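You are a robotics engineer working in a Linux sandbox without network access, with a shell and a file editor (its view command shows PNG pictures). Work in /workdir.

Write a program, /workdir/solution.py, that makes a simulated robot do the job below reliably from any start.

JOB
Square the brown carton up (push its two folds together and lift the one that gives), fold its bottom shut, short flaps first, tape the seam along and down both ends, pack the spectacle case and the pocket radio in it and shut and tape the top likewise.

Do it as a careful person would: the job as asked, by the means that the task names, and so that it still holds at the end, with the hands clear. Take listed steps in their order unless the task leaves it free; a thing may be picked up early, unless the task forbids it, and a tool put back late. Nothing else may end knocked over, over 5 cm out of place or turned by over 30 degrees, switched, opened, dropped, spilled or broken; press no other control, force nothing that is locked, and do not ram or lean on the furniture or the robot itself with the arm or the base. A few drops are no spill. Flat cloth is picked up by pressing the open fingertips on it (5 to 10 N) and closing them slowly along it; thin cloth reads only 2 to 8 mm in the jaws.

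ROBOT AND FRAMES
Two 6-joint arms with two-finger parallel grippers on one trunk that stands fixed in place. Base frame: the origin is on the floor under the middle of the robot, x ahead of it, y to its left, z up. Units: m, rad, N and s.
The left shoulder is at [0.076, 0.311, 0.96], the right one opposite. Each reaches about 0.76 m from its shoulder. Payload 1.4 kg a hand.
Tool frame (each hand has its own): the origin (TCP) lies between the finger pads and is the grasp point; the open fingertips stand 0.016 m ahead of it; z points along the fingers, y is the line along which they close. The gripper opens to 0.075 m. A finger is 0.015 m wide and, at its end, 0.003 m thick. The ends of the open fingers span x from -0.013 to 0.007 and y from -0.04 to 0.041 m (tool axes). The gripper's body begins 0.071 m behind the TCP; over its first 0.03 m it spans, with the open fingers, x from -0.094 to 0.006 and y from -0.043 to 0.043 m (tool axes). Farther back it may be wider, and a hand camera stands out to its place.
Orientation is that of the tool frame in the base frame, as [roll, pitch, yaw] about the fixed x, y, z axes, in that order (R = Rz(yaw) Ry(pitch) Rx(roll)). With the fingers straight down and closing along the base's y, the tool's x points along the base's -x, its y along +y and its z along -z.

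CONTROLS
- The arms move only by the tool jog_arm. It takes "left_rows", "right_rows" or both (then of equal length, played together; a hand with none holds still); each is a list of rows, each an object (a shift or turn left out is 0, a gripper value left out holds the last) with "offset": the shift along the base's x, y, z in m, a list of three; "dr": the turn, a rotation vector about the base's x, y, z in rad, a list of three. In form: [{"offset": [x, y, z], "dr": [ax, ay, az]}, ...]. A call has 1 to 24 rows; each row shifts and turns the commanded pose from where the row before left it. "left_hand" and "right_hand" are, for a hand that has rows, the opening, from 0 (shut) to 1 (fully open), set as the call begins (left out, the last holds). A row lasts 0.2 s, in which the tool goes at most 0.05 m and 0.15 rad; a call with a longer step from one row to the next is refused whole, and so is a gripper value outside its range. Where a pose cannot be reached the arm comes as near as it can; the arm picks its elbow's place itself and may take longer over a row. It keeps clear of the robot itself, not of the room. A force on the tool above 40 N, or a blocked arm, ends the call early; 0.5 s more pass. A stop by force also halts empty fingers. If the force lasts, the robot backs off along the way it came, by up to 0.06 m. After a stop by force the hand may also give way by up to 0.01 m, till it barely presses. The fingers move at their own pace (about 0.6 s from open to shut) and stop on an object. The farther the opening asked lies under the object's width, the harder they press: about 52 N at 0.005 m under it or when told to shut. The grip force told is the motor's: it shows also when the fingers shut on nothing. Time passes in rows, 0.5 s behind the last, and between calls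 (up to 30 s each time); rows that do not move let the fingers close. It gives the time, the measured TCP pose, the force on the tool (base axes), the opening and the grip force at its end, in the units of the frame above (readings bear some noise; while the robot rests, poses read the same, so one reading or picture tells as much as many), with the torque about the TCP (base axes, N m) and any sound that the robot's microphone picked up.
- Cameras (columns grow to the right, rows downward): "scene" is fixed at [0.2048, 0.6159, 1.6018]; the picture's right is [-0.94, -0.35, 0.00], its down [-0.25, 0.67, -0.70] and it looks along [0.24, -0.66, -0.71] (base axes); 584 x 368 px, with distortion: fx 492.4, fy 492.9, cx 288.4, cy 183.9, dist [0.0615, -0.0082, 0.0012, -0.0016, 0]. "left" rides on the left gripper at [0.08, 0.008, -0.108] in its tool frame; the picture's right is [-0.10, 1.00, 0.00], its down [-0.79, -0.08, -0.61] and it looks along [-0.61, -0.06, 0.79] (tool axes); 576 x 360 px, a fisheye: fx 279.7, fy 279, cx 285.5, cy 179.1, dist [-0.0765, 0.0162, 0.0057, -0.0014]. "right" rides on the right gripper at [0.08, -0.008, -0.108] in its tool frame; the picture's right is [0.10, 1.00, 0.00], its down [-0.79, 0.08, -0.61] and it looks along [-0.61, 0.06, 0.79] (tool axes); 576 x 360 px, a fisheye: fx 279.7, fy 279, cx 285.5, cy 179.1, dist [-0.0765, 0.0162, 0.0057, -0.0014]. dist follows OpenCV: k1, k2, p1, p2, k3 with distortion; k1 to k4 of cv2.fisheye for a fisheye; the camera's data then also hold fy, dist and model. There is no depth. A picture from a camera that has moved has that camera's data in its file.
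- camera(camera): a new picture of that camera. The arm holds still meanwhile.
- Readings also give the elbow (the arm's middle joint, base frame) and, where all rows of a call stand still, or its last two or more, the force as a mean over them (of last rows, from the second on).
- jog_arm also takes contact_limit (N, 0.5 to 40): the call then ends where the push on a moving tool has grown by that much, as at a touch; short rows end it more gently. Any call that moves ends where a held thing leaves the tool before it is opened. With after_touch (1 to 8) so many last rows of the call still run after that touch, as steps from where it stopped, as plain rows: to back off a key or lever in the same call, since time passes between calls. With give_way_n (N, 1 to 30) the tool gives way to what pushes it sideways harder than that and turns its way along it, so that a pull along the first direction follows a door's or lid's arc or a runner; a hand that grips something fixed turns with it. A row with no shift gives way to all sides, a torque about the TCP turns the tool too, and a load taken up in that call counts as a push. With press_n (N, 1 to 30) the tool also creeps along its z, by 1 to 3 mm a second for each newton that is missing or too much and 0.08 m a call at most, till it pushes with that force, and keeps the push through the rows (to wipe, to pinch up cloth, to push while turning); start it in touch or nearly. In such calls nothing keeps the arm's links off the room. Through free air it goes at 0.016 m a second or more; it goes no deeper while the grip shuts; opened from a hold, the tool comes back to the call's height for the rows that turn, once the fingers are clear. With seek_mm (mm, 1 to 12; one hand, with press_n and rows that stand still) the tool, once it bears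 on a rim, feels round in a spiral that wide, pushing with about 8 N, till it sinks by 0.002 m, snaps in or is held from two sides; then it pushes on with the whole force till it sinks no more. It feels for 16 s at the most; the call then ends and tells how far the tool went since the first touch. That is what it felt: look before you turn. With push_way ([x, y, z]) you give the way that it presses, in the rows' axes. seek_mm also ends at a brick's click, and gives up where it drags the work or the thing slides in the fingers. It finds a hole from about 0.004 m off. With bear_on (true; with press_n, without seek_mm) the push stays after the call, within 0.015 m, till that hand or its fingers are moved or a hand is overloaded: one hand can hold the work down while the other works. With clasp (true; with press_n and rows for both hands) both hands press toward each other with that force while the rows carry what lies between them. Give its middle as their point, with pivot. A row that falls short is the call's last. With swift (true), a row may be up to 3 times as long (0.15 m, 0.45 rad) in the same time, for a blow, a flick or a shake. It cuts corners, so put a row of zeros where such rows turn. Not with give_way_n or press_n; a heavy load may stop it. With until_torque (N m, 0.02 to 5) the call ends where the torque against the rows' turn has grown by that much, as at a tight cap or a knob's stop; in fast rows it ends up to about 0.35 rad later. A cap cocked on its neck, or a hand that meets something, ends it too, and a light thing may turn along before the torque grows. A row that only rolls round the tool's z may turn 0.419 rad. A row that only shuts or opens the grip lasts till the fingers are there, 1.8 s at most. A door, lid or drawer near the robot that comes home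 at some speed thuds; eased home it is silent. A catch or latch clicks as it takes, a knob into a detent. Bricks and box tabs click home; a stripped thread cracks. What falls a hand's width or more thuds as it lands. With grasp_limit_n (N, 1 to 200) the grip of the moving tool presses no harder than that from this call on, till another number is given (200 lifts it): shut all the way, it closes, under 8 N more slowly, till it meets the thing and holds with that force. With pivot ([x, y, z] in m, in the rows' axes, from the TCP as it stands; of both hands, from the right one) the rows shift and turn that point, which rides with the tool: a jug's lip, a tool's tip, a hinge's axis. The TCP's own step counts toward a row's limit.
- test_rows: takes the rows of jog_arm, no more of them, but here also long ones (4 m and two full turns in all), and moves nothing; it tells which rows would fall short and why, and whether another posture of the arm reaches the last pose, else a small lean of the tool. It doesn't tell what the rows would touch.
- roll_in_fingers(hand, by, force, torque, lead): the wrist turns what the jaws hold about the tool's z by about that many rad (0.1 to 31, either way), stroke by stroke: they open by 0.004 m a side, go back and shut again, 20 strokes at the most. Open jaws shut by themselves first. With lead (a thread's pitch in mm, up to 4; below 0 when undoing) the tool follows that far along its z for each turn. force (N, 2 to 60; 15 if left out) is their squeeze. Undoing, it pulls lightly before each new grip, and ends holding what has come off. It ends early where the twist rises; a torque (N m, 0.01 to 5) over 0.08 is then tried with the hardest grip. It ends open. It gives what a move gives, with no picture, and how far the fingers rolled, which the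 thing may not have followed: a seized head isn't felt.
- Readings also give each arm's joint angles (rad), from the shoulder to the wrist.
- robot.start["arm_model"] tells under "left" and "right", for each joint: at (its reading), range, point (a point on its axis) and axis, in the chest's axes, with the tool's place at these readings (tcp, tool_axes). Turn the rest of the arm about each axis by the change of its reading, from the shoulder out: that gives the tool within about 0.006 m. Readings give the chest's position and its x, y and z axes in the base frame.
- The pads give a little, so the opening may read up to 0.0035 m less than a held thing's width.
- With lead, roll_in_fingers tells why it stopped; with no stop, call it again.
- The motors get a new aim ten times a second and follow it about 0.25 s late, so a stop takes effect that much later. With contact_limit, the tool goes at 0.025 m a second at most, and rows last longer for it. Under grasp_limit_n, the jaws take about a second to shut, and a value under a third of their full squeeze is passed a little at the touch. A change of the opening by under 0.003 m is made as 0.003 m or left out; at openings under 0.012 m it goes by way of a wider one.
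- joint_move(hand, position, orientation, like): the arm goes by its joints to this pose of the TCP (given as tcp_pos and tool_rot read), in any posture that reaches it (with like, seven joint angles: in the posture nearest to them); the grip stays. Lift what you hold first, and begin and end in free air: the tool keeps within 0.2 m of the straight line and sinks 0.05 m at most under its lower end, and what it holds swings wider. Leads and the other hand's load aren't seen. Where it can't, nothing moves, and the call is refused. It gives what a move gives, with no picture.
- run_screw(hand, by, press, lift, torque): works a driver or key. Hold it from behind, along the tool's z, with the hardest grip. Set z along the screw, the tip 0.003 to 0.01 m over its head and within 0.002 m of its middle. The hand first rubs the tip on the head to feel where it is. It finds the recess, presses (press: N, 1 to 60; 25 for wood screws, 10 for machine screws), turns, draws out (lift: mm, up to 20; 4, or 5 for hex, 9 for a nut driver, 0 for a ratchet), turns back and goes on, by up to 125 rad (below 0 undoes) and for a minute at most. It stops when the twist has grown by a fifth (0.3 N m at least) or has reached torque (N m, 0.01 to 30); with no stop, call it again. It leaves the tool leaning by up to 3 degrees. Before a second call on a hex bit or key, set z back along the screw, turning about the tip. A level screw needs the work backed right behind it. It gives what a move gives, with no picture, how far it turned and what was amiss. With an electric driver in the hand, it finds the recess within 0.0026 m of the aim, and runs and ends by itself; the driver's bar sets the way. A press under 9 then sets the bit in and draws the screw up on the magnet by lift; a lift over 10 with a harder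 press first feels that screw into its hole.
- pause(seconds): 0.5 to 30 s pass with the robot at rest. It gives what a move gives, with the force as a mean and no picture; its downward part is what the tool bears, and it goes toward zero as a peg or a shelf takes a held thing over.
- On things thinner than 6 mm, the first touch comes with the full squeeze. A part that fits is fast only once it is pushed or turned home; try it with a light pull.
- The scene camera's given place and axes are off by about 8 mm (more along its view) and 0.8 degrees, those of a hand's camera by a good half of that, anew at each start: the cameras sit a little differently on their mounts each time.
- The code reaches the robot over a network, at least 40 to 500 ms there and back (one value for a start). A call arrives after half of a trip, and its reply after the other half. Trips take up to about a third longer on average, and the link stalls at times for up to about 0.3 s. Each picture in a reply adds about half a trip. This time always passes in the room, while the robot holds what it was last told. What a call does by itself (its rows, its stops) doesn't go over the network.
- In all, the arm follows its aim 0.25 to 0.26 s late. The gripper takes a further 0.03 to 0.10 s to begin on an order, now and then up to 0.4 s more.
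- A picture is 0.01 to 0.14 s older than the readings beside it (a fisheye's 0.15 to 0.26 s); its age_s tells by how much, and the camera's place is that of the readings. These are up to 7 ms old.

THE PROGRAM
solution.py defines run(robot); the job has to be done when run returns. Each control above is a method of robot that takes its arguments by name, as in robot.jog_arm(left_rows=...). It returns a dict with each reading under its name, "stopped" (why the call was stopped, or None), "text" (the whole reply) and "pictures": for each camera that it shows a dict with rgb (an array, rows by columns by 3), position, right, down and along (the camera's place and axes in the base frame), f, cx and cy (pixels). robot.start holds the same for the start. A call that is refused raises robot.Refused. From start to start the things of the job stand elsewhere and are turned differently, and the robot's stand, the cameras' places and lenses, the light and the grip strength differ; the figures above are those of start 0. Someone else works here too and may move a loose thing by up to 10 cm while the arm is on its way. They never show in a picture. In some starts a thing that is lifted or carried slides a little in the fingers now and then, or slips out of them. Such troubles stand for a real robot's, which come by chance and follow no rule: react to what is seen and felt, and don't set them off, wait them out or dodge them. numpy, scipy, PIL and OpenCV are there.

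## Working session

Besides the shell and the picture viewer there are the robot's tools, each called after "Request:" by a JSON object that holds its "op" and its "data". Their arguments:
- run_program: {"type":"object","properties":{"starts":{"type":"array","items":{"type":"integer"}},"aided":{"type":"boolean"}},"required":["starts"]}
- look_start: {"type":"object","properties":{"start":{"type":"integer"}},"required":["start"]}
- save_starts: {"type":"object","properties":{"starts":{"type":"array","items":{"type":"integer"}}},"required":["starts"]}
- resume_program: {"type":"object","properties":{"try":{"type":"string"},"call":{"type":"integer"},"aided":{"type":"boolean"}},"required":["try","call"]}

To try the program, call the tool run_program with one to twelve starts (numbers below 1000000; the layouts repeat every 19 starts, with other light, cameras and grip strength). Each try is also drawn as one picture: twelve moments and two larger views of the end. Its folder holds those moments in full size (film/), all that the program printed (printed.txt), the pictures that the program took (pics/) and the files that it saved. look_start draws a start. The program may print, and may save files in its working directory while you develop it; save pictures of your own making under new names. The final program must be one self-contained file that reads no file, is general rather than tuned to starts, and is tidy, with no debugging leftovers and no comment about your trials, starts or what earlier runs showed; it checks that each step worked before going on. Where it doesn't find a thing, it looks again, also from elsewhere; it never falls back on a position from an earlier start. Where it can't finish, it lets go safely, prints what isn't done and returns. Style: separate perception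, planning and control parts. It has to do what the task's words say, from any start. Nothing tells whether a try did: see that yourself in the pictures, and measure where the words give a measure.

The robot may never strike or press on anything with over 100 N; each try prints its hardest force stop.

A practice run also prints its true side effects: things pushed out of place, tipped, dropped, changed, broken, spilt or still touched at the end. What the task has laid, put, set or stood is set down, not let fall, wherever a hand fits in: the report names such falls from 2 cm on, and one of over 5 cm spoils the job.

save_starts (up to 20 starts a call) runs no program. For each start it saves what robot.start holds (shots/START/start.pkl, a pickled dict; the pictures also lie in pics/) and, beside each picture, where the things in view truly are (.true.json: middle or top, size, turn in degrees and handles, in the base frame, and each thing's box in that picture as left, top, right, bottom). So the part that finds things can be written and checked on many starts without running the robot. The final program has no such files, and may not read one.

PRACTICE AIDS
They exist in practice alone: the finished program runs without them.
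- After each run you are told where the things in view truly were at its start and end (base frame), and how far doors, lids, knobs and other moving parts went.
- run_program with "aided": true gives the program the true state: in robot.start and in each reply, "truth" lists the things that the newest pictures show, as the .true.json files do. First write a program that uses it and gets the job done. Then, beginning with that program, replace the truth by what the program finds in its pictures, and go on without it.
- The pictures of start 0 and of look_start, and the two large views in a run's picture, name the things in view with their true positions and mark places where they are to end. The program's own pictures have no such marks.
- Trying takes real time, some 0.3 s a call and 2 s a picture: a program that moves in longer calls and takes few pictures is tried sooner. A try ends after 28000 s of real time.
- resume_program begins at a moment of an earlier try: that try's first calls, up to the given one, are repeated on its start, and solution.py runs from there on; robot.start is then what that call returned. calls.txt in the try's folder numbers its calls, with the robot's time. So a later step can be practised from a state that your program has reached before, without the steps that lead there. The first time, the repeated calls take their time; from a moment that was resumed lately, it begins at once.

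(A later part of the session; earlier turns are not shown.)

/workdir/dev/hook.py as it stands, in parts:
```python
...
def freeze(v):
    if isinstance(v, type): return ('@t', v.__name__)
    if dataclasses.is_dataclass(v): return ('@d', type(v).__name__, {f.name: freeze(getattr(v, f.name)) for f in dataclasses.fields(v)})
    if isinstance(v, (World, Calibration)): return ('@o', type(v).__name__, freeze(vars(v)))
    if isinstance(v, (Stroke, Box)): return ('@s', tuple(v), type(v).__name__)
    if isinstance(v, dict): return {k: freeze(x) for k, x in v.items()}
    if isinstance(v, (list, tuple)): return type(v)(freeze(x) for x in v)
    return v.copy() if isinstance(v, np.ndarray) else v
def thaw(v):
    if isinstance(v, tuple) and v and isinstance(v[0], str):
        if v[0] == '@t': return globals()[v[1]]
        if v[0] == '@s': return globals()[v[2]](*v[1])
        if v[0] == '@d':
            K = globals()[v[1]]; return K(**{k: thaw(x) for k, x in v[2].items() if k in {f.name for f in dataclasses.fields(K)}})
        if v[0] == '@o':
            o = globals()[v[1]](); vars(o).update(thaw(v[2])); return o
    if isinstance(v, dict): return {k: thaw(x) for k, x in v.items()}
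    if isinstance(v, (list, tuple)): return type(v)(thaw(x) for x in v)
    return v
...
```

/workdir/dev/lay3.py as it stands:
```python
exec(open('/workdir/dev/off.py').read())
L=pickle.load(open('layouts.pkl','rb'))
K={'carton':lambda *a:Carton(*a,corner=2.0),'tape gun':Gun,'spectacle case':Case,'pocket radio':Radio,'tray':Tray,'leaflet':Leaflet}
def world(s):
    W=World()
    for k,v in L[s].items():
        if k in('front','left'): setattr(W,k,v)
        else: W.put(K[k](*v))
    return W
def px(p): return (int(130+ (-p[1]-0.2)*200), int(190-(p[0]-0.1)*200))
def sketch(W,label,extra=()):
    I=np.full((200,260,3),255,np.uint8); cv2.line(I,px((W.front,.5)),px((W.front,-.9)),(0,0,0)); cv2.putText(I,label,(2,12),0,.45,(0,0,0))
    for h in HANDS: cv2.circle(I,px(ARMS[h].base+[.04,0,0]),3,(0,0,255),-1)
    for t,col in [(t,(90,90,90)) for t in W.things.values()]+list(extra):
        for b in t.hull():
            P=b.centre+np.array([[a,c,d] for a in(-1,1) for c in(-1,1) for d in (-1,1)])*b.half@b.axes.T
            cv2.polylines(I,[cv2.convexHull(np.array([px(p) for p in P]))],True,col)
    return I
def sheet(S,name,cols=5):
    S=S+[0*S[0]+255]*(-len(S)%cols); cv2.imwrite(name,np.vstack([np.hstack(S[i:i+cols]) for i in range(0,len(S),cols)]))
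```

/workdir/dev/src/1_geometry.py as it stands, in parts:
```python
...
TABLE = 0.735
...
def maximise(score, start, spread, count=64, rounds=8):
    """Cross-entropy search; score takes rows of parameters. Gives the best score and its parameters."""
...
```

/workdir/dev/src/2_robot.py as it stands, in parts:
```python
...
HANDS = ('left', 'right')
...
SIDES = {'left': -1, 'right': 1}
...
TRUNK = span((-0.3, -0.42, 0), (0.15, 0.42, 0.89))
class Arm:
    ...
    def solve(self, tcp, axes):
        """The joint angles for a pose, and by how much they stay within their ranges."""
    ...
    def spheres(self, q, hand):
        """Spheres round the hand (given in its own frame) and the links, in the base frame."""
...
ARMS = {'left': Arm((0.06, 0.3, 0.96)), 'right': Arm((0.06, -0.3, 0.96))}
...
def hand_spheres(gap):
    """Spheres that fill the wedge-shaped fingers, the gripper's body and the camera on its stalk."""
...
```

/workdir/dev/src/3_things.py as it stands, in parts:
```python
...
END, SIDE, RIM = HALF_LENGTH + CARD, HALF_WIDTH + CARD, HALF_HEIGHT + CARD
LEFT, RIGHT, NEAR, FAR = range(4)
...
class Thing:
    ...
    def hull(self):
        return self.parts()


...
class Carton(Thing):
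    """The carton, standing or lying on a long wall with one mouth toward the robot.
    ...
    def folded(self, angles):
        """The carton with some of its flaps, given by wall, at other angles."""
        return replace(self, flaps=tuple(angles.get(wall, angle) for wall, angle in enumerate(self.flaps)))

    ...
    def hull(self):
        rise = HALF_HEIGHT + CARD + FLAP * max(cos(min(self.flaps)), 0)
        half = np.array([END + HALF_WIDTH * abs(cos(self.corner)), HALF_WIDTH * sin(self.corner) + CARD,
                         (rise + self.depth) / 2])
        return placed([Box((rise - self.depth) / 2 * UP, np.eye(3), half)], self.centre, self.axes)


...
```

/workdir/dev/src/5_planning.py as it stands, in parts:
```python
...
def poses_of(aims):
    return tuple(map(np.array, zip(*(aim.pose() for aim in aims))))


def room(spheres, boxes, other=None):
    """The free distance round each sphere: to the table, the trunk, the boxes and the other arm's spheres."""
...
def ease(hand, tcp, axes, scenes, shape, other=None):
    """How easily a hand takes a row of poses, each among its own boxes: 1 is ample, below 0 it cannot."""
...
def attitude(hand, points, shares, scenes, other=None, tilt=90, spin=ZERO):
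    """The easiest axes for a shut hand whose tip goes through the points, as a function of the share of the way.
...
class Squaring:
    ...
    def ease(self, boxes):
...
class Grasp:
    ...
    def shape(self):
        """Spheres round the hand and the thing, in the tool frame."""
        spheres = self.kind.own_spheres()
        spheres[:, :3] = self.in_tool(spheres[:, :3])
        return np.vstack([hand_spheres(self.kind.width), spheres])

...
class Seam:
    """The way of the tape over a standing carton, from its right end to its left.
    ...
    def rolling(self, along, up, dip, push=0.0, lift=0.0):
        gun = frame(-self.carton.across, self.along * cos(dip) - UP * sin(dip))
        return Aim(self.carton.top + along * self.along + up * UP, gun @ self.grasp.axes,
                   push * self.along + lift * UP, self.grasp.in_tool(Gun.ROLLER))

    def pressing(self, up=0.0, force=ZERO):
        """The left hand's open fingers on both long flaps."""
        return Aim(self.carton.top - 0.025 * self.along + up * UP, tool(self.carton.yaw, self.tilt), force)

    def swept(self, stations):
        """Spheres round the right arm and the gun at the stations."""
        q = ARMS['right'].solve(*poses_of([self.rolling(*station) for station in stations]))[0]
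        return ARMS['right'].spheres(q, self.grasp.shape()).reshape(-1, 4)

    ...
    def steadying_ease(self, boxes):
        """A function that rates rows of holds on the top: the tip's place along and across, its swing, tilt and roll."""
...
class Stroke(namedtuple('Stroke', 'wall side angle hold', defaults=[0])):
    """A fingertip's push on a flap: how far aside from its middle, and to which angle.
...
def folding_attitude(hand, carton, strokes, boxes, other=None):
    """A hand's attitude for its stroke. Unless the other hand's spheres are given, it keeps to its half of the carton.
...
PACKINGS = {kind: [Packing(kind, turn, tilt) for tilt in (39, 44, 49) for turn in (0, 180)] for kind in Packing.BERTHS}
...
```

```bash
cd /workdir/dev; cat dry.py; cat ed.py; cat note.py; python - <<'E'
import re
s=open('hook.py').read()
s=s.replace("    if isinstance(v, type): return ('@t', v.__name__)\n","    if isinstance(v, type): return ('@t', v.__name__)\n    if isinstance(v, Packing): return ('@p', v.kind.__name__, PACKINGS[v.kind].index(v))\n")
s=s.replace("        if v[0] == '@t': return globals()[v[1]]\n","        if v[0] == '@t': return globals()[v[1]]\n        if v[0] == '@p': return PACKINGS[globals()[v[1]]][v[2]]\n")
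open('hook.py','w').write(s)
E
```

```text
# dry run with stub eyes: python dry.py starts...
import warnings; warnings.simplefilter('ignore')
import os,sys,glob,json,pickle,time,traceback
for f in sorted(glob.glob('/workdir/dev/src/*.py'))+['/workdir/dev/note.py']: exec(compile(open(f).read(),f,'exec'))
_rj=read_joints; exec(open('/workdir/dev/tru.py').read()); read_joints=_rj
QUIET|={'rim','slide','clasp','fold','roll','gap','pressing','STEP','upend','crease','peek'}
_n=note; STEP=['']
def note(tag,*a):
    if tag=='STEP': STEP[0]=a[0]
    if tag=='TROUBLE': print('TROUBLE',STEP[0][:14],[f.name for f in traceback.extract_tb(a[0].__traceback__)[2:]]); raise SystemError(str(a[0]))
    v=a[1] if tag in('attitude','place') else min(a[1]) if tag=='strokes' else max(a[0]) if tag=='packing for' else a[0] if a else 9
    if tag not in QUIET and isinstance(v,float) and v<float(os.environ.get("LOW",0.39)): print('['+STEP[0][:12]+']',tag,*(map(_fmt,a[:2]) if tag!='strokes' else [_fmt(v)]))
class Fake:
    Refused=KeyError
    def __init__(s,n):
        s.start=pickle.load(open(f'/workdir/shots/{n}/start.pkl','rb')); s.now=dict(s.start); s.width=0.003; s.calls=0; s.rows=0; s.pics=0
    def jog_arm(s,**kw):
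        s.now=dict(s.now); s.calls+=1
        for h in ('left','right'):
            p=np.array(s.now[h+'_tcp_pos']); R=Rotation.from_euler('xyz',s.now[h+'_tool_rot'])
            for r in kw.get(h+'_rows',[]):
                assert norm(np.array(r['offset']))<=0.05 and norm(np.array(r['dr']))<=0.15
                p=p+r['offset']; R=Rotation.from_rotvec(r['dr'])*R; s.rows+=1
            s.now[h+'_tcp_pos']=p; s.now[h+'_tool_rot']=R.as_euler('xyz')
            if h+'_hand' in kw: s.now[h+'_finger_gap']=kw[h+'_hand']*0.075 if 'grasp_limit_n' not in kw else s.width
        return s.now
    def __getattr__(s,k): return lambda **kw: s.now
LAY=pickle.load(open('/workdir/dev/layouts.pkl','rb'))
def survey_(s,views):
    for k,v in LAY[N].items():
        if k in('front','left'): setattr(s.world,k,v)
        else: s.world.put({'carton':lambda *a:Carton(*a,corner=2.0),'tape gun':Gun,'spectacle case':Case,'pocket radio':Radio,'tray':Tray,'leaflet':Leaflet}[k](*v))
    return True
def shoot_(s,names=(1,2,3)): s.arms.robot.pics+=len(names); return []
Eyes.survey=survey_; Eyes.shoot=shoot_; Eyes.first_views=shoot_; Eyes.locate_load=lambda *a: True; Worker.is_taped=lambda s: s.go({h:s.lookout(h,s.world.carton,(-.17,.2,.24)) for h in HANDS}) or True; Worker.feel_pinch=lambda *a: None
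def loc_(s,n,v):
    t=s.world.things[n]
    if n=='carton' and t.lying and t.corner>86: t=replace(t,corner=90)
    s.world.put(t); return True
Eyes.locate=loc_
_roll=Roller.roll
def roll_(s,*st,**k): _roll(s,*st,**k); return 'snap' if st[0][2]==58 else 'rip'
Roller.roll=roll_
_send=Arms.send; _take=Worker.take
def send_(s,aims,step=0.02,**o):
    for h,P in aims.items():
        cmd=[s.lead(h,a) for a in P]; off=max(norm(c[0]-a.pose()[0]) for c,a in zip(cmd,P))
        m=ARMS[h].solve(*poses_of(P))[1].min(); mc=ARMS[h].solve(*map(np.array,zip(*cmd)))[1].min()
        if m<0.08 or mc<0.02 or (off>0.095 and sys._getframe(2).f_code.co_name!='prise'): print('   !!',h,'margin %.2f cmd %.2f offset %.3f'%(m,mc,off),sys._getframe(1).f_code.co_name,sys._getframe(2).f_code.co_name,sys._getframe(3).f_code.co_name)
    _send(s,aims,step,**o); s.robot.now=s.reading=dict(s.reading); keep=s.robot.now
    for h,P in aims.items():
        p,R=P[-1].pose(); keep[h+'_tcp_pos']=p; keep[h+'_tool_rot']=Rotation.from_matrix(R).as_euler('xyz')
    a,b=(s.spheres(h) for h in HANDS); d=(sphere_distance(a[:,:3],b)-a[:,3]).min()
    if d<0.018: print('   !! hands %.3f'%d,sys._getframe(2).f_code.co_name,sys._getframe(3).f_code.co_name)
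    return {h:ZERO for h in aims}
def jog_(s,**kw):
    s.calls+=1; s.now=dict(s.now)
    for h in HANDS:
        s.rows+=len(kw.get(h+'_rows',[]))
        if h+'_hand' in kw: s.now[h+'_finger_gap']=kw[h+'_hand']*0.075 if 'grasp_limit_n' not in kw else s.width
    return s.now
def take_(s,hand,grasp,*a):
    s.arms.robot.width=grasp.kind.width; r=_take(s,hand,grasp,*a); s.arms.robot.width=0.003; return r
Arms.send=send_; Worker.take=take_; Fake.jog_arm=jog_
for N in map(int,sys.argv[1:]):
    print('=====',N); F=Fake(N); t=time.time()
    try: run(F)
    except Exception as e: print('FAIL',repr(e),[f.name+':%d'%f.lineno for f in traceback.extract_tb(e.__traceback__)[2:]])
    print(F.calls,'calls',F.rows,'rows',F.pics,'pictures','%.0f s'%(time.time()-t))
import re,glob
def F(k): return glob.glob('/workdir/dev/src/%d_*.py'%k)[0]
def sub(k,a,b,n=1):
    f=F(k); s=open(f).read(); assert a in s,(f,a); open(f,'w').write(s.replace(a,b,n))
def put(k,head,text):
    """replace the def/class starting with head (incl. indentation) by text"""
    f=F(k); L=open(f).read().split('\n'); i=[n for n,l in enumerate(L) if l.startswith(head)]; assert len(i)==1,(head,i); i=i[0]
    ind=len(head)-len(head.lstrip()); j=i+1
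    while j<len(L) and (not L[j].strip() or len(L[j])-len(L[j].lstrip())>ind): j+=1
    while not L[j-1].strip(): j-=1
    new=text.strip('\n').split('\n') if text.strip() else []
    if not new:
        while j<len(L) and not L[j].strip(): j+=1
    open(f,'w').write('\n'.join(L[:i]+new+L[j:]))
def before(k,head,text):
    f=F(k); s=open(f).read(); assert s.count('\n'+head)==1,(head,s.count('\n'+head))
    open(f,'w').write(s.replace('\n'+head,'\n'+text.strip('\n')+('\n\n' if head.startswith(' ') else '\n\n\n')+head))


QUIET = set()
def _fmt(v):
    if isinstance(v, Carton): return 'C(%.3f %.3f %.1f %s c%.1f %s)' % (v.x, v.y, v.yaw, 'ly' if v.lying else 'up', v.corner, np.round(v.flaps).astype(int).tolist())
    if isinstance(v, Thing): return '%s(%.3f %.3f %.1f)' % (v.name[:4], v.x, v.y, v.yaw)
    if isinstance(v, dict): return ' '.join(_fmt(x) for x in v.values())
    if isinstance(v, np.ndarray) and v.shape == (3,) and abs(v).max() < 0.12: return str(np.round(1000 * v).astype(int).tolist()).replace(', ', ' ')
    if isinstance(v, (np.ndarray, list, tuple)): return '(' + ' '.join(_fmt(x) for x in v) + ')'
    if isinstance(v, (float, np.floating)): return '%.3g' % v
    return str(v)
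def note(tag, *a):
    if tag not in QUIET: print(tag, *map(_fmt, a), flush=True)
```

```bash
cd /workdir; cat dev/src/4_perception.py
```

```text
# ======================================================================================================================
# Perception
# ======================================================================================================================
def ramp(value, low, high):
    return np.clip((value - low) / (high - low), 0, 1).astype(np.float32)


class View:
    """A picture, sorted into colours, with its camera. `error` is the shift and turn of the camera from its reading.

    `joints` are those read at the arm that carries the camera, `robot` is spheres round both arms.
    """

    def __init__(self, name, picture, joints, robot, tint):
        self.name, self.lens, self.joints = name, picture, joints
        self.read_place = np.array(picture['position'], float)
        self.read_axes = frame(np.array(picture['along'], float), np.array(picture['right'], float))
        self.error = np.zeros(6)
        red, green, blue = np.moveaxis(np.log(cv2.GaussianBlur(np.float32(picture['rgb']), (0, 0), 0.7) + 4), -1, 0)
        features = np.stack([red - blue, (red + blue) / 2 - green, green], -1)
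        self.tint = self.table_tint(features) if tint is None else tint
        warmth, redness, light = np.moveaxis(features - self.tint, -1, 0)
        is_red, smooth = ramp(redness, 0.1, 0.35), cv2.GaussianBlur(warmth, (0, 0), 1.5)
        brown, blue = ramp(warmth, 0.3, 0.7) * (1 - is_red), ramp(warmth, -0.15, -0.55)
        table = ramp(np.abs(smooth), 0.15, 0.09) * ramp(light, -0.9, -0.6) * (1 - is_red)
        grey = np.clip(1 - table - brown - blue - is_red, 0, 1)
        paper = ramp(smooth, 0.08, 0.16) * ramp(warmth, 0.65, 0.5) * ramp(light, -0.25, 0.05)
        self.colours = {'red': is_red, 'blue': blue, 'brown': brown, 'table': table, 'worktop': table + brown,
                        'warmth': np.float32(warmth), 'paper': paper, 'black': (grey + table) * ramp(light, -0.45, -1.3),
                        'bright': np.maximum(ramp(warmth, 0.5, 1.0), is_red), 'dark': grey * ramp(light, -0.1, -0.4)}
        rows, columns = np.indices(red.shape)
        within = np.hypot(columns - picture['cx'], rows - picture['cy']) < (278 if name in HANDS else np.inf)
        self.colours['seen'] = cv2.erode(np.float32(within), np.ones((5, 5)), borderValue=0)
        self.colours['clear'] = self.colours['seen'] * (1 - self.shadow_of(robot) * np.float32(grey > 0.4))

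    def shadow_of(self, spheres):
        """Where in the picture the spheres may be, given a wide margin."""
        mask = np.zeros(self.lens['rgb'].shape[:2], np.float32)
        rays, radii = spheres[:, :3] - self.read_place, 1.35 * spheres[:, 3] + 0.01
        ahead = (norm(rays) > radii + 0.04) & (unit(rays) @ self.read_axes[:, 2] > 0.35)
        sizes = 1.15 * self.lens['f'] * radii / norm(rays)
        for (column, row), size in zip(self.project(spheres[ahead, :3]), sizes[ahead]):
            cv2.circle(mask, (int(column), int(row)), int(size), 1, -1)
        return mask

    def table_tint(self, features):
        """The features of the table top: of the cooler part of what is seen in front of the robot."""
        x, y = np.meshgrid(np.linspace(0.36, 0.7, 40), np.linspace(-0.7, 0.3, 90))
        seen = sample(features, self.project(np.stack([x, y, 0 * x + TABLE], -1))).reshape(-1, 3)
        seen = seen[(seen[:, 2] > np.log(50)) & (seen[:, 0] > -0.5)]
        return np.median(seen[seen[:, 0] < np.percentile(seen[:, 0], 8) + 0.08], 0)

    @property
    def place(self):
        return self.read_place + self.error[:3]

    def project(self, points, error=None):
        error = self.error if error is None else error
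        ray = (points - self.read_place - error[:3]) @ (turned(error[3:]) @ self.read_axes)
        k, off = self.lens['dist'], norm(ray[..., :2]) + 1e-9
        if self.lens['model'] == 'fisheye':
            angle = np.arctan2(off, ray[..., 2])
            flat = ray[..., :2] * (angle * np.polyval([*k[3::-1], 1], angle ** 2) / off)[..., None]
        else:
            flat = ray[..., :2] / np.maximum(ray[..., 2:], 0.01)
            square = (flat ** 2).sum(-1, keepdims=True)
            decentring = np.array([k[3], k[2]])
            flat = flat * (np.polyval([k[4], k[1], k[0], 1], square) + 2 * (flat @ decentring)[..., None])
            flat = flat + square * decentring
        return flat * [self.lens['f'], self.lens['fy']] + [self.lens['cx'], self.lens['cy']]

    def shade(self, colour, pixels):
        return sample(self.colours[colour], pixels)

    def hits(self, points, boxes, share=np.inf):
        """Whether the rays toward the points meet a box, within that share of the way to the points."""
        hit = np.zeros(points.shape[:-1], bool)
        for box in boxes:
            start, way = (self.place - box.centre) @ box.axes, (points - self.place) @ box.axes + 1e-12
            a, b = (box.half - start) / way, (-box.half - start) / way
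            enter, leave = np.minimum(a, b).max(-1), np.maximum(a, b).min(-1)
            hit |= (enter < leave) & (leave > 0) & (enter < share)
        return hit


def sample(image, pixels):
    pixels = np.asarray(pixels, np.float32)
    flat = np.zeros((-(-pixels.size // 2048) * 1024, 2), np.float32)
    flat[:pixels.size // 2] = pixels.reshape(-1, 2)
    if not len(flat):
        return np.zeros(pixels.shape[:-1] + image.shape[2:])
    values = cv2.remap(image, flat.reshape(-1, 1024, 2), None, cv2.INTER_LINEAR).reshape(len(flat), -1)
    return values[:pixels.size // 2].reshape(pixels.shape[:-1] + image.shape[2:])


def core_of(thing):
    """The boxes that give the thing's shape when they are padded by its rounding."""
    return [Box(box.centre, box.axes, box.half - thing.rounding) for box in thing.parts()]


def edge_marks(boxes):
    """Points along the boxes' edges, as the number of the box, the place in it (-1 to 1) and the edge's axis."""
    marks = []
    for number, box in enumerate(boxes):
        for axis in range(3):
            count = int(box.half[axis] / 0.004)
            for a, b in ((-1, -1), (-1, 1), (1, -1), (1, 1)):
                marks += [(number, *np.roll([(2 * i + 1) / count - 1, a, b], axis), axis) for i in range(count)]
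    marks = np.array(marks)
    return marks[:, 0].astype(int), marks[:, 1:4], marks[:, 4].astype(int)


def mark_points(boxes, numbers, places):
    centres, axes, halves = (np.array(part)[numbers] for part in zip(*boxes))
    return centres + np.einsum('nij,nj->ni', axes, halves * places)


Match = namedtuple('Match', 'marks normals pixels sought')


def match_outline(view, thing, marks, screens, reach):
    """Seeks the thing's outline within `reach` pixels of where the model puts it; the boxes `screens` may hide it."""
    boxes, (numbers, places, edges) = core_of(thing), marks
    points = mark_points(boxes, numbers, places)
    ways = np.array([box.axes for box in boxes])[numbers, :, edges]
    aside = unit(np.cross(ways, points - view.place)) * norm(points - view.place)[:, None] / view.lens['f']
    aside *= np.where(view.hits(points + 0.3 * aside, boxes), -1, 1)[:, None]
    hit = view.hits(points + np.array([0.3, 2.5, 6, -2.0])[:, None, None] * aside, boxes)
    core, points = view.project(points), points + thing.rounding * unit(aside)
    pixels = view.project(points)
    chosen = np.flatnonzero(~hit[:3].any(0) & hit[3] & (view.shade('seen', pixels) > 0.5))
    chosen = chosen[~view.hits(points[chosen] + 3 * aside[chosen], screens, 0.98)]
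    points, pixels, aside = points[chosen], pixels[chosen], aside[chosen]
    normals = unit(view.project(points + 0.001 * ways[chosen]) - pixels) @ np.array([[0, 1.0], [-1, 0]])
    normals *= np.sign(((view.project(points + aside) - pixels) * normals).sum(-1))[:, None]
    steps = np.arange(-reach - 3, reach + 4)
    profile = view.shade(thing.colour, pixels[:, None] + steps[:, None] * normals[:, None])
    windows = np.lib.stride_tricks.sliding_window_view(profile, 7, axis=1)
    fall = windows @ np.array([1, 1, 1, 0, -1, -1, -1]) / 3
    best = np.argmax(fall - 0.25 * np.abs(steps[3:-3]) / reach, axis=1)
    window, fall = windows[np.arange(len(best)), best], fall[np.arange(len(best)), best]
    drops = np.maximum(-np.diff(window), 0) + 1e-6
    offset = best - reach + drops @ np.arange(-2.5, 3) / drops.sum(-1)
    found = pixels + offset[:, None] * normals
    beyond = found + 4 * normals
    clear = view.shade('clear', beyond) > 0.5
    good = (fall > 0.45) & clear
    return Match(chosen[good], normals[good], (found - pixels + core[chosen])[good], clear.sum())


def mount_shift(hand, views):
    """How far the hand's camera sits off its nominal place, in the tool frame, told by where it sees the open tips."""
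    place, axes = camera_mount(hand)
    view, dark = views[0], np.min([view.colours['dark'] for view in views], 0)
    wedge = np.array([(0.002, 0.001, 0.016), (0.002, 0.003, 0.016), (-0.012, 0.004, 0.016), (0.004, 0.001, -0.01),
                      (-0.036, 0.001, -0.01), (-0.036, 0.01, -0.01), (0.004, 0.01, -0.01)])

    def pixels(points, shift=ZERO):
        return view.project(view.place + (points - place - shift) @ axes @ view.read_axes.T)

    slopes, offsets = [np.eye(3) / 0.004], [ZERO]
    for side in (-1, 1):
        finger = (wedge + [0, OPEN / 2, 0]) * [1, side, 1]
        left, top = np.round(pixels(finger[0])).astype(int) - [16, 10]
        outline = cv2.convexHull(np.round((pixels(finger) - [left, top]) * 16).astype(np.int32))
        pattern = cv2.fillConvexPoly(np.zeros((36, 33), np.uint8), outline, 255, cv2.LINE_AA, 4).astype(np.float32)
        likeness = cv2.matchTemplate(dark[top - 24:top + 60, left - 26:left + 59], pattern, cv2.TM_CCOEFF_NORMED)
        _, best, _, found = cv2.minMaxLoc(likeness)
        if 0.8 < best < 0.995:
            slopes.append(np.array([pixels(finger[0], step) - pixels(finger[0]) for step in np.eye(3) / 1e3]).T * 1e3)
            offsets.append(np.subtract(found, [26, 24]))
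    return np.linalg.lstsq(np.vstack(slopes), np.concatenate(offsets), rcond=None)[0]


def likeness(views, probes, poses):
    """For rows of x, y and yaw: how well the probes show their colours, from -0.5 to 1, summed over the views."""
    total = 0
    for points, colour in probes:
        world = points @ np.swapaxes(yawed(poses[:, 2]), 1, 2) + (poses * [1, 1, 0])[:, None]
        for view in views:
            pixels = view.project(world)
            total = total + (1.5 * view.shade(colour, pixels) - 0.5 * view.shade('clear', pixels)).sum(-1)
    return total / sum(len(points) for points, _ in probes)


def search(views, thing, spread):
    """Where about the views show the thing, given the spread of its x, y and yaw; and how well they show it there."""
    probes, start = thing.probes(), np.array([thing.x, thing.y, thing.yaw])
    poses = start + np.array(spread) * np.random.default_rng(0).uniform(-1, 1, (int(300 + 2e4 * spread[0]), 3))
    poses[0] = start
    scores = likeness(views, probes, poses)
    tops = [maximise(lambda p: likeness(views, probes, p), poses[k], [0.02, 0.02, 12], 48, 6)
            for k in np.argsort(-scores)[:3]]
    score, pose = max(tops, key=lambda top: top[0])
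    return (thing.at(pose, pose[2]), score) if score > 1.04 * scores[0] + 0.02 else (thing, scores[0])


def align(view, things):
    """Turns a camera that is not calibrated yet until it roughly sees the things where they are."""
    start = view.error.copy()

    def score(turn):
        view.error = start + np.r_[ZERO, turn]
        return sum(likeness([view], probes, pose)[0] for probes, pose in placed_probes) - 5 * turn @ turn

    placed_probes = [(thing.probes(), np.array([[thing.x, thing.y, thing.yaw]])) for thing in things]
    score(maximise(lambda turns: np.array([score(turn) for turn in turns]), ZERO, [0.035] * 3, 40, 5)[1])


def table_edge(views, start, inward, aside):
    """Where the table's colour begins on the way inward from a point, seen on a strip that reaches aside from there."""
    way = start + TABLE * UP + np.arange(0, 0.5, 0.004)[:, None] * inward
    points = way[:, None] + np.linspace(0, 1, 40)[:, None] * aside
    cover = sum(view.shade('worktop', view.project(points)).mean(1) for view in views)
    return way[4 + np.argmax(np.convolve(cover, [1, 1, 1, 1, 0, -1, -1, -1, -1], 'valid'))]


def taped_spots(views, carton):
    """For spots along a shut carton's seam: whether they are in view, and whether tape lies on both flaps there."""
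    own = lattice(np.linspace(-0.098, 0.098, 11), (-0.058, 0.058, -0.007, 0.007), RIM)
    points, seen, taped = (carton.centre + own @ carton.axes.T).reshape(-1, 4, 3), False, False
    for view in views:
        pixels = view.project(points)
        warmth = view.shade('warmth', pixels)
        open_view = ((view.shade('brown', pixels) > 0.3) & (view.shade('clear', pixels) > 0.5)).all(1)
        open_view &= unit(view.place - points[:, 0])[:, 2] > 0.3
        seen, taped = seen | open_view, taped | open_view & (warmth[:, 2:].min(1) - warmth[:, :2].mean(1) > 0.2)
    return seen, taped


Sighting = namedtuple('Sighting', 'thing agreement doubt lesson')


class Calibration:
    """What the pictures have told of the errors of the readings.

    The state holds, for each arm, the offsets of its six joints and a shift, then the scene camera's shift and turn.
    """
    ARM_SPREAD = [0.01, 0.02, 0.025, 0.05, 0.03, 0.04, 0.004, 0.004, 0.004]
    SPREAD = np.array(2 * ARM_SPREAD + [0.01] * 3 + [0.012] * 3)
    WOBBLE = np.array([0.002] * 3 + [0.007] * 3)

    def __init__(self):
        self.state, self.covariance = np.zeros(24), np.diag(self.SPREAD ** 2)
        self.mount = {hand: ZERO for hand in HANDS}

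    def offsets(self, hand):
        return np.split(self.state[9 * HANDS.index(hand):][:9], [6])

    def camera_errors(self, view, states):
        if view.name not in HANDS:
            return states[:, 18:]
        arm, own = ARMS[view.name], states[:, 9 * HANDS.index(view.name):]
        (tcp, axes), (true_tcp, true_axes) = arm.pose(view.joints), arm.pose(view.joints + own[:, :6])
        place = true_tcp + own[:, 6:9] + true_axes @ ((view.read_place - tcp) @ axes + self.mount[view.name])
        return np.hstack([place - view.read_place, turn_between(axes, true_axes)])

    def correct(self, view):
        view.error = self.camera_errors(view, self.state[None])[0]
        return view

    def fit(self, views, things, screens, reaches=(10, 7, 5, 3, 3)):
        """Fits things and cameras to the outlines together. Gives the sightings."""
        spreads = [self.WOBBLE * (1 if view.name in HANDS else 0.1) for view in views] + [t.leeway for t in things]
        ends = np.cumsum([24] + [len(spread) for spread in spreads])
        slots = [slice(a, b) for a, b in zip(ends, ends[1:])]
        prior = np.diag(np.r_[np.zeros(24), np.concatenate(spreads) ** -2.0])
        prior[:24, :24] = np.linalg.inv(self.covariance)
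        marks = [edge_marks(core_of(thing)) for thing in things]
        x = np.zeros(ends[-1])
        for view, slot in zip(views, slots):
            x[slot] = view.error - self.camera_errors(view, self.state[None])[0]
        for reach in reaches:
            fitted = [thing.varied(x[slot]) for thing, slot in zip(things, slots[len(views):])]
            slopes, misses, sizes, owners, sought = self.linearise(views, fitted, marks, screens, slots, x, reach)
            step = 0 * x
            for _ in range(4):
                weights = 1 / (1 + ((misses + slopes @ step) / (reach / 3)) ** 2) / sizes ** 2
                information = slopes.T @ (slopes * weights[:, None]) + prior
                step = -np.linalg.solve(information, slopes.T @ (weights * misses) + prior @ x)
            x, misses = x + step, misses + slopes @ step
        covariance = np.linalg.inv(information)
        lesson, sightings = (self.state + x[:24], covariance[:24, :24]), []
        for number, (thing, slot) in enumerate(zip(things, slots[len(views):])):
            agreement = np.sum((owners == number) & (np.abs(misses) < 1.5 + 0.3 * sizes)) / (sought[number] + 4)
            doubt = np.sqrt(np.trace(covariance[slot, slot][:2, :2]))
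            sightings.append(Sighting(thing.varied(x[slot]), agreement, doubt, lesson))
        return sightings

    def learn(self, sighting):
        """Keeps what a sighting tells of the errors, if the model and the pictures agree well."""
        if sighting.agreement > 0.7:
            self.state, covariance = sighting.lesson
            self.covariance = 0.97 * covariance + 0.03 * np.diag(self.SPREAD ** 2) / 4

    def linearise(self, views, things, marks, screens, slots, x, reach):
        """For all outline points that are found: the slopes of their misses, the misses, their scatter and owners."""
        rows, sought = [], np.zeros(len(things))
        shapes = [[core_of(thing.varied(step * 1e-3)) for step in np.diag(thing.leeway)] for thing in things]
        for view, view_slot in zip(views, slots):
            errors = self.camera_errors(view, self.state + x[:24] + np.vstack([np.zeros(24), 1e-5 * np.eye(24)]))
            view.error = errors[0] + x[view_slot]
            for number, (thing, (numbers, places, _), slot) in enumerate(zip(things, marks, slots[len(views):])):
                others = screens + [box for other in things if other is not thing for box in other.hull()]
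                match = match_outline(view, thing, marks[number], others, reach)
                sought[number] += match.sought

                def miss(boxes, error=0):
                    points = mark_points(boxes, numbers[match.marks], places[match.marks])
                    return ((view.project(points, view.error + error) - match.pixels) * match.normals).sum(-1)

                core = core_of(thing)
                here, slopes = miss(core), np.zeros((len(match.marks), len(x)))
                slopes[:, view_slot] = np.array([miss(core, step) - here for step in 1e-5 * np.eye(6)]).T / 1e-5
                slopes[:, :24] = slopes[:, view_slot] @ (errors[1:] - errors[0]).T / 1e-5
                slopes[:, slot] = np.array([miss(boxes) - here for boxes in shapes[number]]).T * 1e3 / thing.leeway
                size = 2 * np.hypot(0.6, 0.001 * view.lens['f'] / norm(thing.centre - view.place))
                rows.append((slopes, here, 0 * here + size, 0 * here + number))
        return *(np.concatenate(part) for part in zip(*rows)), sought
```

```bash
cd /workdir/dev; cat > /tmp/m.py <<'E'
exec(open('/workdir/dev/lay3.py').read())
import itertools
print([ (s,round(world(s).front,3)) for s in range(19)])
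G=np.array([(a,c,sw,t,r) for a in (-.03,0) for c in (0.025,) for sw in range(-70,-19,10) for t in (40,50,60,70) for r in (20,45,70,95)])
shut=bool(int(sys.argv[1]))
for x,y,yaw in itertools.product((0.43,0.47),(-0.08,-0.12,-0.16),(-32,-37,-42)):
    c=Carton(x,y,yaw,lying=False,shut=shut,flaps=(90,)*4); S=Seam(c); boxes=[]
    rate0=S.steadying_ease(boxes)
    rate=lambda h: rate0(h)+np.abs(h[:,:2])@[1,2]-np.abs(h[:,:2])@[3,8]
    sc,b=maximise(rate,G[np.argmax(rate(G))],[0.02,0.01,8,6,15],64,8)
    aims=[S.rolling(*st) for st in S.START+S.MIDDLE+S.FINISH]
    t=ease('right',*poses_of(aims),[boxes]*len(aims),S.grasp.shape()).min()
    p=ease('left',*poses_of([S.pressing(),S.pressing(0.07)]),[boxes]*2,hand_spheres(0.05),S.swept(S.START[:-1])).min()
    o=c.folded({NEAR:32,FAR:32}); st={'left': Stroke(FAR, -0.003, 90), 'right': Stroke(NEAR, 0.003, 90)}
    f=[folding_attitude(h,o,st,[])[1] for h in HANDS]
    cl=[attitude(h,[o.centre+SIDES[h]*(END+off)*o.along for off in (.035,.005)],(0,0),[o.hull()]*2)[1] for h in HANDS]
    print(x,y,yaw,'hold %.2f'%(sc+np.abs(b[:2])@[3,8]),np.round(b*[1e3,1e3,1,1,1]).astype(int),'tape %.2f press %.2f'%(t,p),'fold',np.round(f,2),'clasp',np.round(cl,2))
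E
export OMP_NUM_THREADS=1 OPENBLAS_NUM_THREADS=1; python /tmp/m.py 0 > /tmp/m0.txt & python /tmp/m.py 1 > /tmp/m1.txt; wait; cat /tmp/m0.txt; tail -n +2 /tmp/m1.txt
```

```text
[(0, np.float64(0.3)), (1, np.float64(0.356)), (2, np.float64(0.344)), (3, np.float64(0.24)), (4, np.float64(0.34)), (5, np.float64(0.352)), (6, np.float64(0.284)), (7, np.float64(0.296)), (8, np.float64(0.28)), (9, np.float64(0.252)), (10, 0.256), (11, 0.352), (12, 0.296), (13, 0.252), (14, 0.304), (15, 0.348), (16, 0.312), (17, 0.3), (18, 0.292)]
0.43 -0.08 -32 hold 0.99 [  1   9 -65  55  65] tape 1.20 press 1.20 fold [1.32 1.32] clasp [1.32 0.84]
0.43 -0.08 -37 hold 1.00 [  4  19 -58  55  60] tape 1.20 press 1.20 fold [1.32 1.32] clasp [1.32 1.11]
0.43 -0.08 -42 hold 1.00 [-42  35 -59  60  81] tape 1.20 press 1.20 fold [1.32 1.32] clasp [1.32 1.3 ]
0.43 -0.12 -32 hold 1.00 [  3  11 -63  55  64] tape 0.91 press 1.20 fold [1.32 1.32] clasp [1.32 0.75]
0.43 -0.12 -37 hold 1.00 [  0  24 -57  55  61] tape 1.20 press 1.20 fold [1.32 1.32] clasp [1.32 0.94]
0.43 -0.12 -42 hold 1.00 [-31  35 -57  59  76] tape 1.20 press 1.20 fold [1.32 1.32] clasp [1.32 1.17]
0.43 -0.16 -32 hold 1.00 [  1  20 -59  56  64] tape 0.50 press 0.87 fold [1.32 1.32] clasp [1.32 0.56]
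0.43 -0.16 -37 hold 1.00 [-15  31 -58  58  74] tape 0.83 press 0.99 fold [1.32 1.32] clasp [1.32 0.81]
0.43 -0.16 -42 hold 0.90 [-30  33 -56  60  75] tape 1.18 press 1.08 fold [1.32 1.32] clasp [1.32 0.98]
0.47 -0.08 -32 hold 1.00 [ -3  29 -56  56  62] tape 1.20 press 1.20 fold [1.32 1.32] clasp [1.32 0.64]
0.47 -0.08 -37 hold 0.92 [-25  32 -57  59  73] tape 1.20 press 1.20 fold [1.32 1.32] clasp [1.32 0.88]
0.47 -0.08 -42 hold 0.91 [-68  42 -51  58  67] tape 1.20 press 1.20 fold [1.32 1.32] clasp [1.32 1.06]
0.47 -0.12 -32 hold 1.00 [-15  31 -58  58  74] tape 0.93 press 1.01 fold [1.32 1.32] clasp [1.32 0.48]
0.47 -0.12 -37 hold 0.90 [-30  33 -56  60  75] tape 1.20 press 1.09 fold [1.32 1.32] clasp [1.32 0.66]
0.47 -0.12 -42 hold 0.74 [-28  42 -50  61  68] tape 1.20 press 1.13 fold [1.32 1.32] clasp [1.32 0.94]
0.47 -0.16 -32 hold 1.00 [-28  31 -59  60  79] tape 0.52 press 0.89 fold [1.32 1.32] clasp [1.32 0.22]
0.47 -0.16 -37 hold 0.89 [-26  38 -52  58  66] tape 0.86 press 1.00 fold [1.32 1.32] clasp [1.32 0.48]
0.47 -0.16 -42 hold 0.58 [-17  33 -49  62  62] tape 1.20 press 1.07 fold [1.32 1.32] clasp [1.32 0.74]
0.43 -0.08 -32 hold 1.00 [  0   8 -70  53  66] tape -0.88 press 1.20 fold [1.32 1.32] clasp [1.32 0.82]
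0.43 -0.08 -37 hold 1.00 [  0  14 -63  54  64] tape -0.88 press 1.20 fold [1.32 1.32] clasp [1.32 1.08]
0.43 -0.08 -42 hold 0.99 [  6  21 -56  54  58] tape -0.88 press 1.20 fold [1.32 1.32] clasp [1.32 1.29]
0.43 -0.12 -32 hold 1.00 [  0  14 -67  52  65] tape -0.88 press 1.20 fold [1.32 1.32] clasp [1.32 0.66]
0.43 -0.12 -37 hold 1.00 [  2  17 -61  54  62] tape -0.88 press 1.20 fold [1.32 1.32] clasp [1.32 0.91]
0.43 -0.12 -42 hold 0.97 [ -5  26 -57  56  62] tape -0.88 press 1.20 fold [1.32 1.32] clasp [1.32 1.17]
0.43 -0.16 -32 hold 1.00 [  3  10 -64  55  64] tape -0.88 press 1.20 fold [1.32 1.32] clasp [1.32 0.54]
0.43 -0.16 -37 hold 1.00 [  0  24 -57  55  61] tape -0.88 press 1.20 fold [1.32 1.32] clasp [1.32 0.76]
0.43 -0.16 -42 hold 0.99 [-25  33 -58  59  74] tape -0.88 press 1.20 fold [1.32 1.32] clasp [1.32 0.98]
0.47 -0.08 -32 hold 1.00 [  2  17 -60  55  62] tape -0.21 press 1.20 fold [1.32 1.32] clasp [1.32 0.58]
0.47 -0.08 -37 hold 1.00 [-21  33 -58  57  72] tape -0.03 press 1.20 fold [1.32 1.32] clasp [1.32 0.8 ]
0.47 -0.08 -42 hold 0.80 [-10  31 -52  58  61] tape 0.35 press 1.20 fold [1.32 1.32] clasp [1.32 1.01]
0.47 -0.12 -32 hold 1.00 [  1  23 -58  56  63] tape -0.21 press 1.20 fold [1.32 1.32] clasp [1.32 0.41]
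0.47 -0.12 -37 hold 1.00 [-26  34 -58  59  75] tape -0.03 press 1.20 fold [1.32 1.32] clasp [1.32 0.68]
0.47 -0.12 -42 hold 0.76 [-10  32 -50  58  59] tape 0.35 press 1.20 fold [1.32 1.32] clasp [1.32 0.83]
0.47 -0.16 -32 hold 0.99 [-12  28 -58  56  68] tape -0.23 press 1.20 fold [1.32 1.32] clasp [1.32 0.24]
0.47 -0.16 -37 hold 0.94 [-29  33 -57  60  75] tape -0.03 press 1.20 fold [1.32 1.32] clasp [1.32 0.51]
0.47 -0.16 -42 hold 0.75 [-21  36 -50  58  60] tape 0.35 press 1.20 fold [1.32 1.32] clasp [1.32 0.7 ]
```

```bash
cd /workdir/dev; cat > /tmp/m.py <<'E'
exec(open('/workdir/dev/lay3.py').read())
for x,y,yaw in ((.43,-.12,-37),(.45,-.12,-37),(.47,-.12,-37),(.47,-.12,-42),(.47,-.12,-47),(.49,-.12,-37),(.51,-.12,-37)):
    c=Carton(x,y,yaw,lying=False,shut=True,flaps=(90,)*4); S=Seam(c); boxes=[]
    aims=[S.rolling(*st) for st in S.START+S.MIDDLE+S.FINISH]
    t=ease('right',*poses_of(aims),[boxes]*len(aims),S.grasp.shape())
    q,m=ARMS['right'].solve(*poses_of(aims))
    sp=ARMS['right'].spheres(q,S.grasp.shape()); fr=room(sp,[])
    print(x,y,yaw,np.round(t,2)); print('   margin',np.round(m,2),'room',np.round(fr.min(-1),3),fr.argmin(-1), sp.shape)
print(TRUNK, TABLE)
E
python /tmp/m.py; cat src/2_robot.py
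```

```text
0.43 -0.12 -37 [ 1.2   1.2   1.2   1.2   1.2   1.2   0.87  0.92  1.1   0.66 -0.88  0.9 ]
   margin [0.58 0.61 0.65 0.65 0.76 0.44 0.3  0.32 0.39 0.37 0.17 0.31] room [ 0.075  0.04   0.04   0.085  0.097  0.097  0.097  0.07   0.042  0.013
 -0.018  0.04 ] [51 51 51 51 51 52 52 30 34 34 30 52] (12, 62, 4)
0.45 -0.12 -37 [ 1.2   1.2   1.2   1.2   1.2   1.2   0.98  0.98  1.12  0.88 -0.69  0.97]
   margin [0.58 0.61 0.65 0.65 0.75 0.49 0.34 0.34 0.39 0.35 0.16 0.34] room [ 0.075  0.04   0.04   0.085  0.097  0.097  0.097  0.081  0.048  0.018
 -0.014  0.04 ] [51 51 51 51 51 52 52 30 30 30 30 52] (12, 62, 4)
0.47 -0.12 -37 [ 1.2   1.2   1.2   1.2   1.2   1.2   1.1   1.05  1.16  0.98 -0.03  1.06]
   margin [0.59 0.61 0.65 0.65 0.75 0.55 0.38 0.37 0.41 0.34 0.15 0.37] room [ 0.075  0.04   0.04   0.085  0.097  0.097  0.097  0.094  0.056  0.024
 -0.001  0.04 ] [51 51 51 51 51 52 52 30 30 30 27 52] (12, 62, 4)
0.47 -0.12 -42 [1.2  1.2  1.2  1.2  1.2  1.2  1.2  1.2  1.2  1.18 0.35 1.2 ]
   margin [0.66 0.69 0.73 0.73 0.84 0.57 0.45 0.47 0.53 0.41 0.25 0.46] room [0.075 0.04  0.04  0.085 0.097 0.097 0.097 0.097 0.063 0.032 0.007 0.04 ] [51 51 51 51 52 52 52 52 30 30 27 52] (12, 62, 4)
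0.47 -0.12 -47 [1.2  1.2  1.2  1.2  1.2  1.2  1.2  1.2  1.2  1.2  0.82 1.2 ]
   margin [0.74 0.77 0.82 0.82 0.94 0.59 0.53 0.58 0.6  0.49 0.34 0.56] room [0.075 0.04  0.04  0.085 0.097 0.097 0.097 0.097 0.072 0.044 0.016 0.04 ] [51 52 52 52 52 52 52 52 30 30 31 52] (12, 62, 4)
0.49 -0.12 -37 [1.2  1.2  1.2  1.2  1.2  1.2  1.2  1.15 1.2  0.96 0.42 1.17]
   margin [0.59 0.61 0.65 0.65 0.74 0.61 0.43 0.4  0.43 0.34 0.15 0.41] room [0.075 0.04  0.04  0.085 0.097 0.097 0.097 0.097 0.068 0.038 0.011 0.04 ] [51 51 51 51 51 52 52 52 30 30 27 52] (12, 62, 4)
0.51 -0.12 -37 [1.2  1.2  1.2  1.2  1.2  1.2  1.2  1.2  1.2  0.96 0.44 1.2 ]
   margin [0.59 0.61 0.65 0.65 0.74 0.68 0.48 0.44 0.45 0.34 0.15 0.45] room [0.075 0.04  0.04  0.085 0.097 0.097 0.097 0.097 0.083 0.05  0.018 0.04 ] [51 51 51 51 51 52 52 52 27 27 32 52] (12, 62, 4)
Box(centre=array([-0.075,  0.   ,  0.445]), axes=array([[1., 0., 0.],
       [0., 1., 0.],
       [0., 0., 1.]]), half=array([0.225, 0.42 , 0.445])) 0.735
# ======================================================================================================================
# The robot's model
# ======================================================================================================================
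HANDS = ('left', 'right')
OTHER = {'left': 'right', 'right': 'left'}
SIDES = {'left': -1, 'right': 1}
OPEN = 0.075
TIP = np.array([-0.003, 0.0, 0.016])
TRUNK = span((-0.3, -0.42, 0), (0.15, 0.42, 0.89))


class Arm:
    """Joints: a yaw, three pitches, the wrist's yaw and its roll. At zero the upper arm stands, the rest is level."""
    LOW = np.array([-2.58, -1.536, -1.25, -1.536, -1.5, -2.06])
    HIGH = np.array([2.58, 2.06, 1.483, 1.536, 1.5, 2.06])
    STIFFNESS = np.array([80.0, 80.0, 80.0, 10.0, 10.0, 10.0])
    SHOULDER, UPPER, FORE, WRIST = 0.02, 0.264, np.array([0.245, 0.0, 0.06]), 0.074
    FLANGE = np.array([[0.0, 0.0, 1.0], [0.0, 1.0, 0.0], [-1.0, 0.0, 0.0]])
    TCP = np.array([0.044, 0.0, 0.1663])
    LINK_RADII = np.array([0.036, 0.04, 0.04, 0.045, 0.05])

    def __init__(self, base):
        self.base = np.array(base)

    def chain(self, q):
        """The TCP, the tool's axes, and a point and the direction of each joint's axis."""
        plane = about(2, q[..., 0])
        upper, fore, link = (plane @ about(1, q[..., 1:k].sum(-1)) for k in (2, 3, 4))
        shoulder = self.base + self.SHOULDER * plane[..., 0]
        elbow = shoulder + self.UPPER * upper[..., 2]
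        wrist = elbow + fore @ self.FORE
        flange = wrist + self.WRIST * link[..., 0]
        axes = link @ about(2, q[..., 4]) @ about(0, q[..., 5]) @ self.FLANGE
        points = np.stack([0 * shoulder + self.base, shoulder, elbow, wrist, flange, flange], -2)
        ways = np.stack([plane[..., 2], plane[..., 1], plane[..., 1], plane[..., 1], link[..., 2], axes[..., 2]], -2)
        return flange + axes @ self.TCP, axes, points, ways

    def pose(self, q):
        return self.chain(q)[:2]

    def solve(self, tcp, axes):
        """The joint angles for a pose, and by how much they stay within their ranges."""
        flange = tcp - axes @ self.TCP - self.base
        yaw = np.arctan2(flange[..., 1], flange[..., 0])
        m = about(2, -yaw) @ axes @ self.FLANGE.T
        pitch = np.arctan2(-m[..., 2, 0], m[..., 0, 0])
        out = norm(flange[..., :2]) - self.SHOULDER - self.WRIST * np.cos(pitch)
        up = flange[..., 2] + self.WRIST * np.sin(pitch)
        a, b, c = self.UPPER, norm(self.FORE), np.hypot(out, up)
        bend = np.arccos(np.clip((c * c - a * a - b * b) / (2 * a * b), -1, 1))
        shoulder = np.arctan2(out, up) - np.arctan2(b * np.sin(bend), a + b * np.cos(bend))
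        elbow = bend - np.pi / 2 + np.arctan2(self.FORE[2], self.FORE[0])
        q = np.stack([yaw, shoulder, elbow, wrap(pitch - shoulder - elbow, 2 * np.pi),
                      np.arcsin(np.clip(m[..., 1, 0], -1, 1)), np.arctan2(-m[..., 1, 2], m[..., 1, 1])], -1)
        return q, np.minimum(np.minimum(q - self.LOW, self.HIGH - q).min(-1), 10 * (a + b - c))

    def lead(self, q, at, force):
        """How far the joints' aims must lie ahead of q for the tool's point `at` to push with a force."""
        tcp, axes, points, ways = self.chain(q)
        return np.cross(ways, (tcp + axes @ at)[..., None, :] - points) @ force / self.STIFFNESS

    def spheres(self, q, hand):
        """Spheres round the hand (given in its own frame) and the links, in the base frame."""
        tcp, axes, points, ways = self.chain(q)
        elbow, wrist = points[..., 2, :], points[..., 3, :]
        motor = points[..., 4, :] + 0.055 * ways[..., 4, :]
        links = np.stack([motor] + [wrist + (elbow - wrist) * t for t in np.linspace(0, 1, 4)], -2)
        centres = np.concatenate([tcp[..., None, :] + hand[:, :3] @ np.swapaxes(axes, -1, -2), links], -2)
        radii = np.broadcast_to(np.r_[hand[:, 3], self.LINK_RADII][:, None], centres.shape[:-1] + (1,))
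        return np.concatenate([centres, radii], -1)


ARMS = {'left': Arm((0.06, 0.3, 0.96)), 'right': Arm((0.06, -0.3, 0.96))}


def read_pose(reading, hand):
    return np.array(reading[hand + '_tcp_pos']), Rotation.from_euler('xyz', reading[hand + '_tool_rot']).as_matrix()


def read_joints(reading, hand):
    return ARMS[hand].solve(*read_pose(reading, hand))[0]


def hand_spheres(gap):
    """Spheres that fill the wedge-shaped fingers, the gripper's body and the camera on its stalk."""
    fingers = ((0.0, (-0.022, 0.003), 0.002, 0.003), (-0.02, (-0.043, -0.02, 0.002), 0.005, 0.005),
               (-0.04, (-0.065, -0.035, 0.0), 0.009, 0.008), (-0.058, (-0.083, -0.045, -0.007), 0.015, 0.014))
    spheres = [(x, side * (gap / 2 + y), z, r) for z, xs, y, r in fingers for x in xs for side in (-1, 1)]
    spheres += [(x, y, -0.085, 0.016) for x in (-0.08, -0.045, -0.008) for y in (-0.033, 0, 0.033)]
    spheres += [(-0.044, 0, z, 0.034) for z in (-0.12, -0.15, -0.18)]
    return np.array(spheres + [(0.09, 0, -0.118, 0.018), (0.06, 0, -0.12, 0.008), (0.03, 0, -0.12, 0.008)])


def tip_toward(axes, way):
    """The point of the shut fingertips that first meets a surface lying in that direction."""
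    return TIP + np.array([0.005, 0.002, 0]) * np.clip(way @ axes / 0.25, -1, 1)


def camera_mount(hand):
    """The hand camera's place and its axes (right, down, along) in the tool frame."""
    side = SIDES[hand]
    return np.array([0.08, -0.008 * side, -0.108]), frame([-0.61, 0.06 * side, 0.79], [0.1 * side, 1, 0])
```

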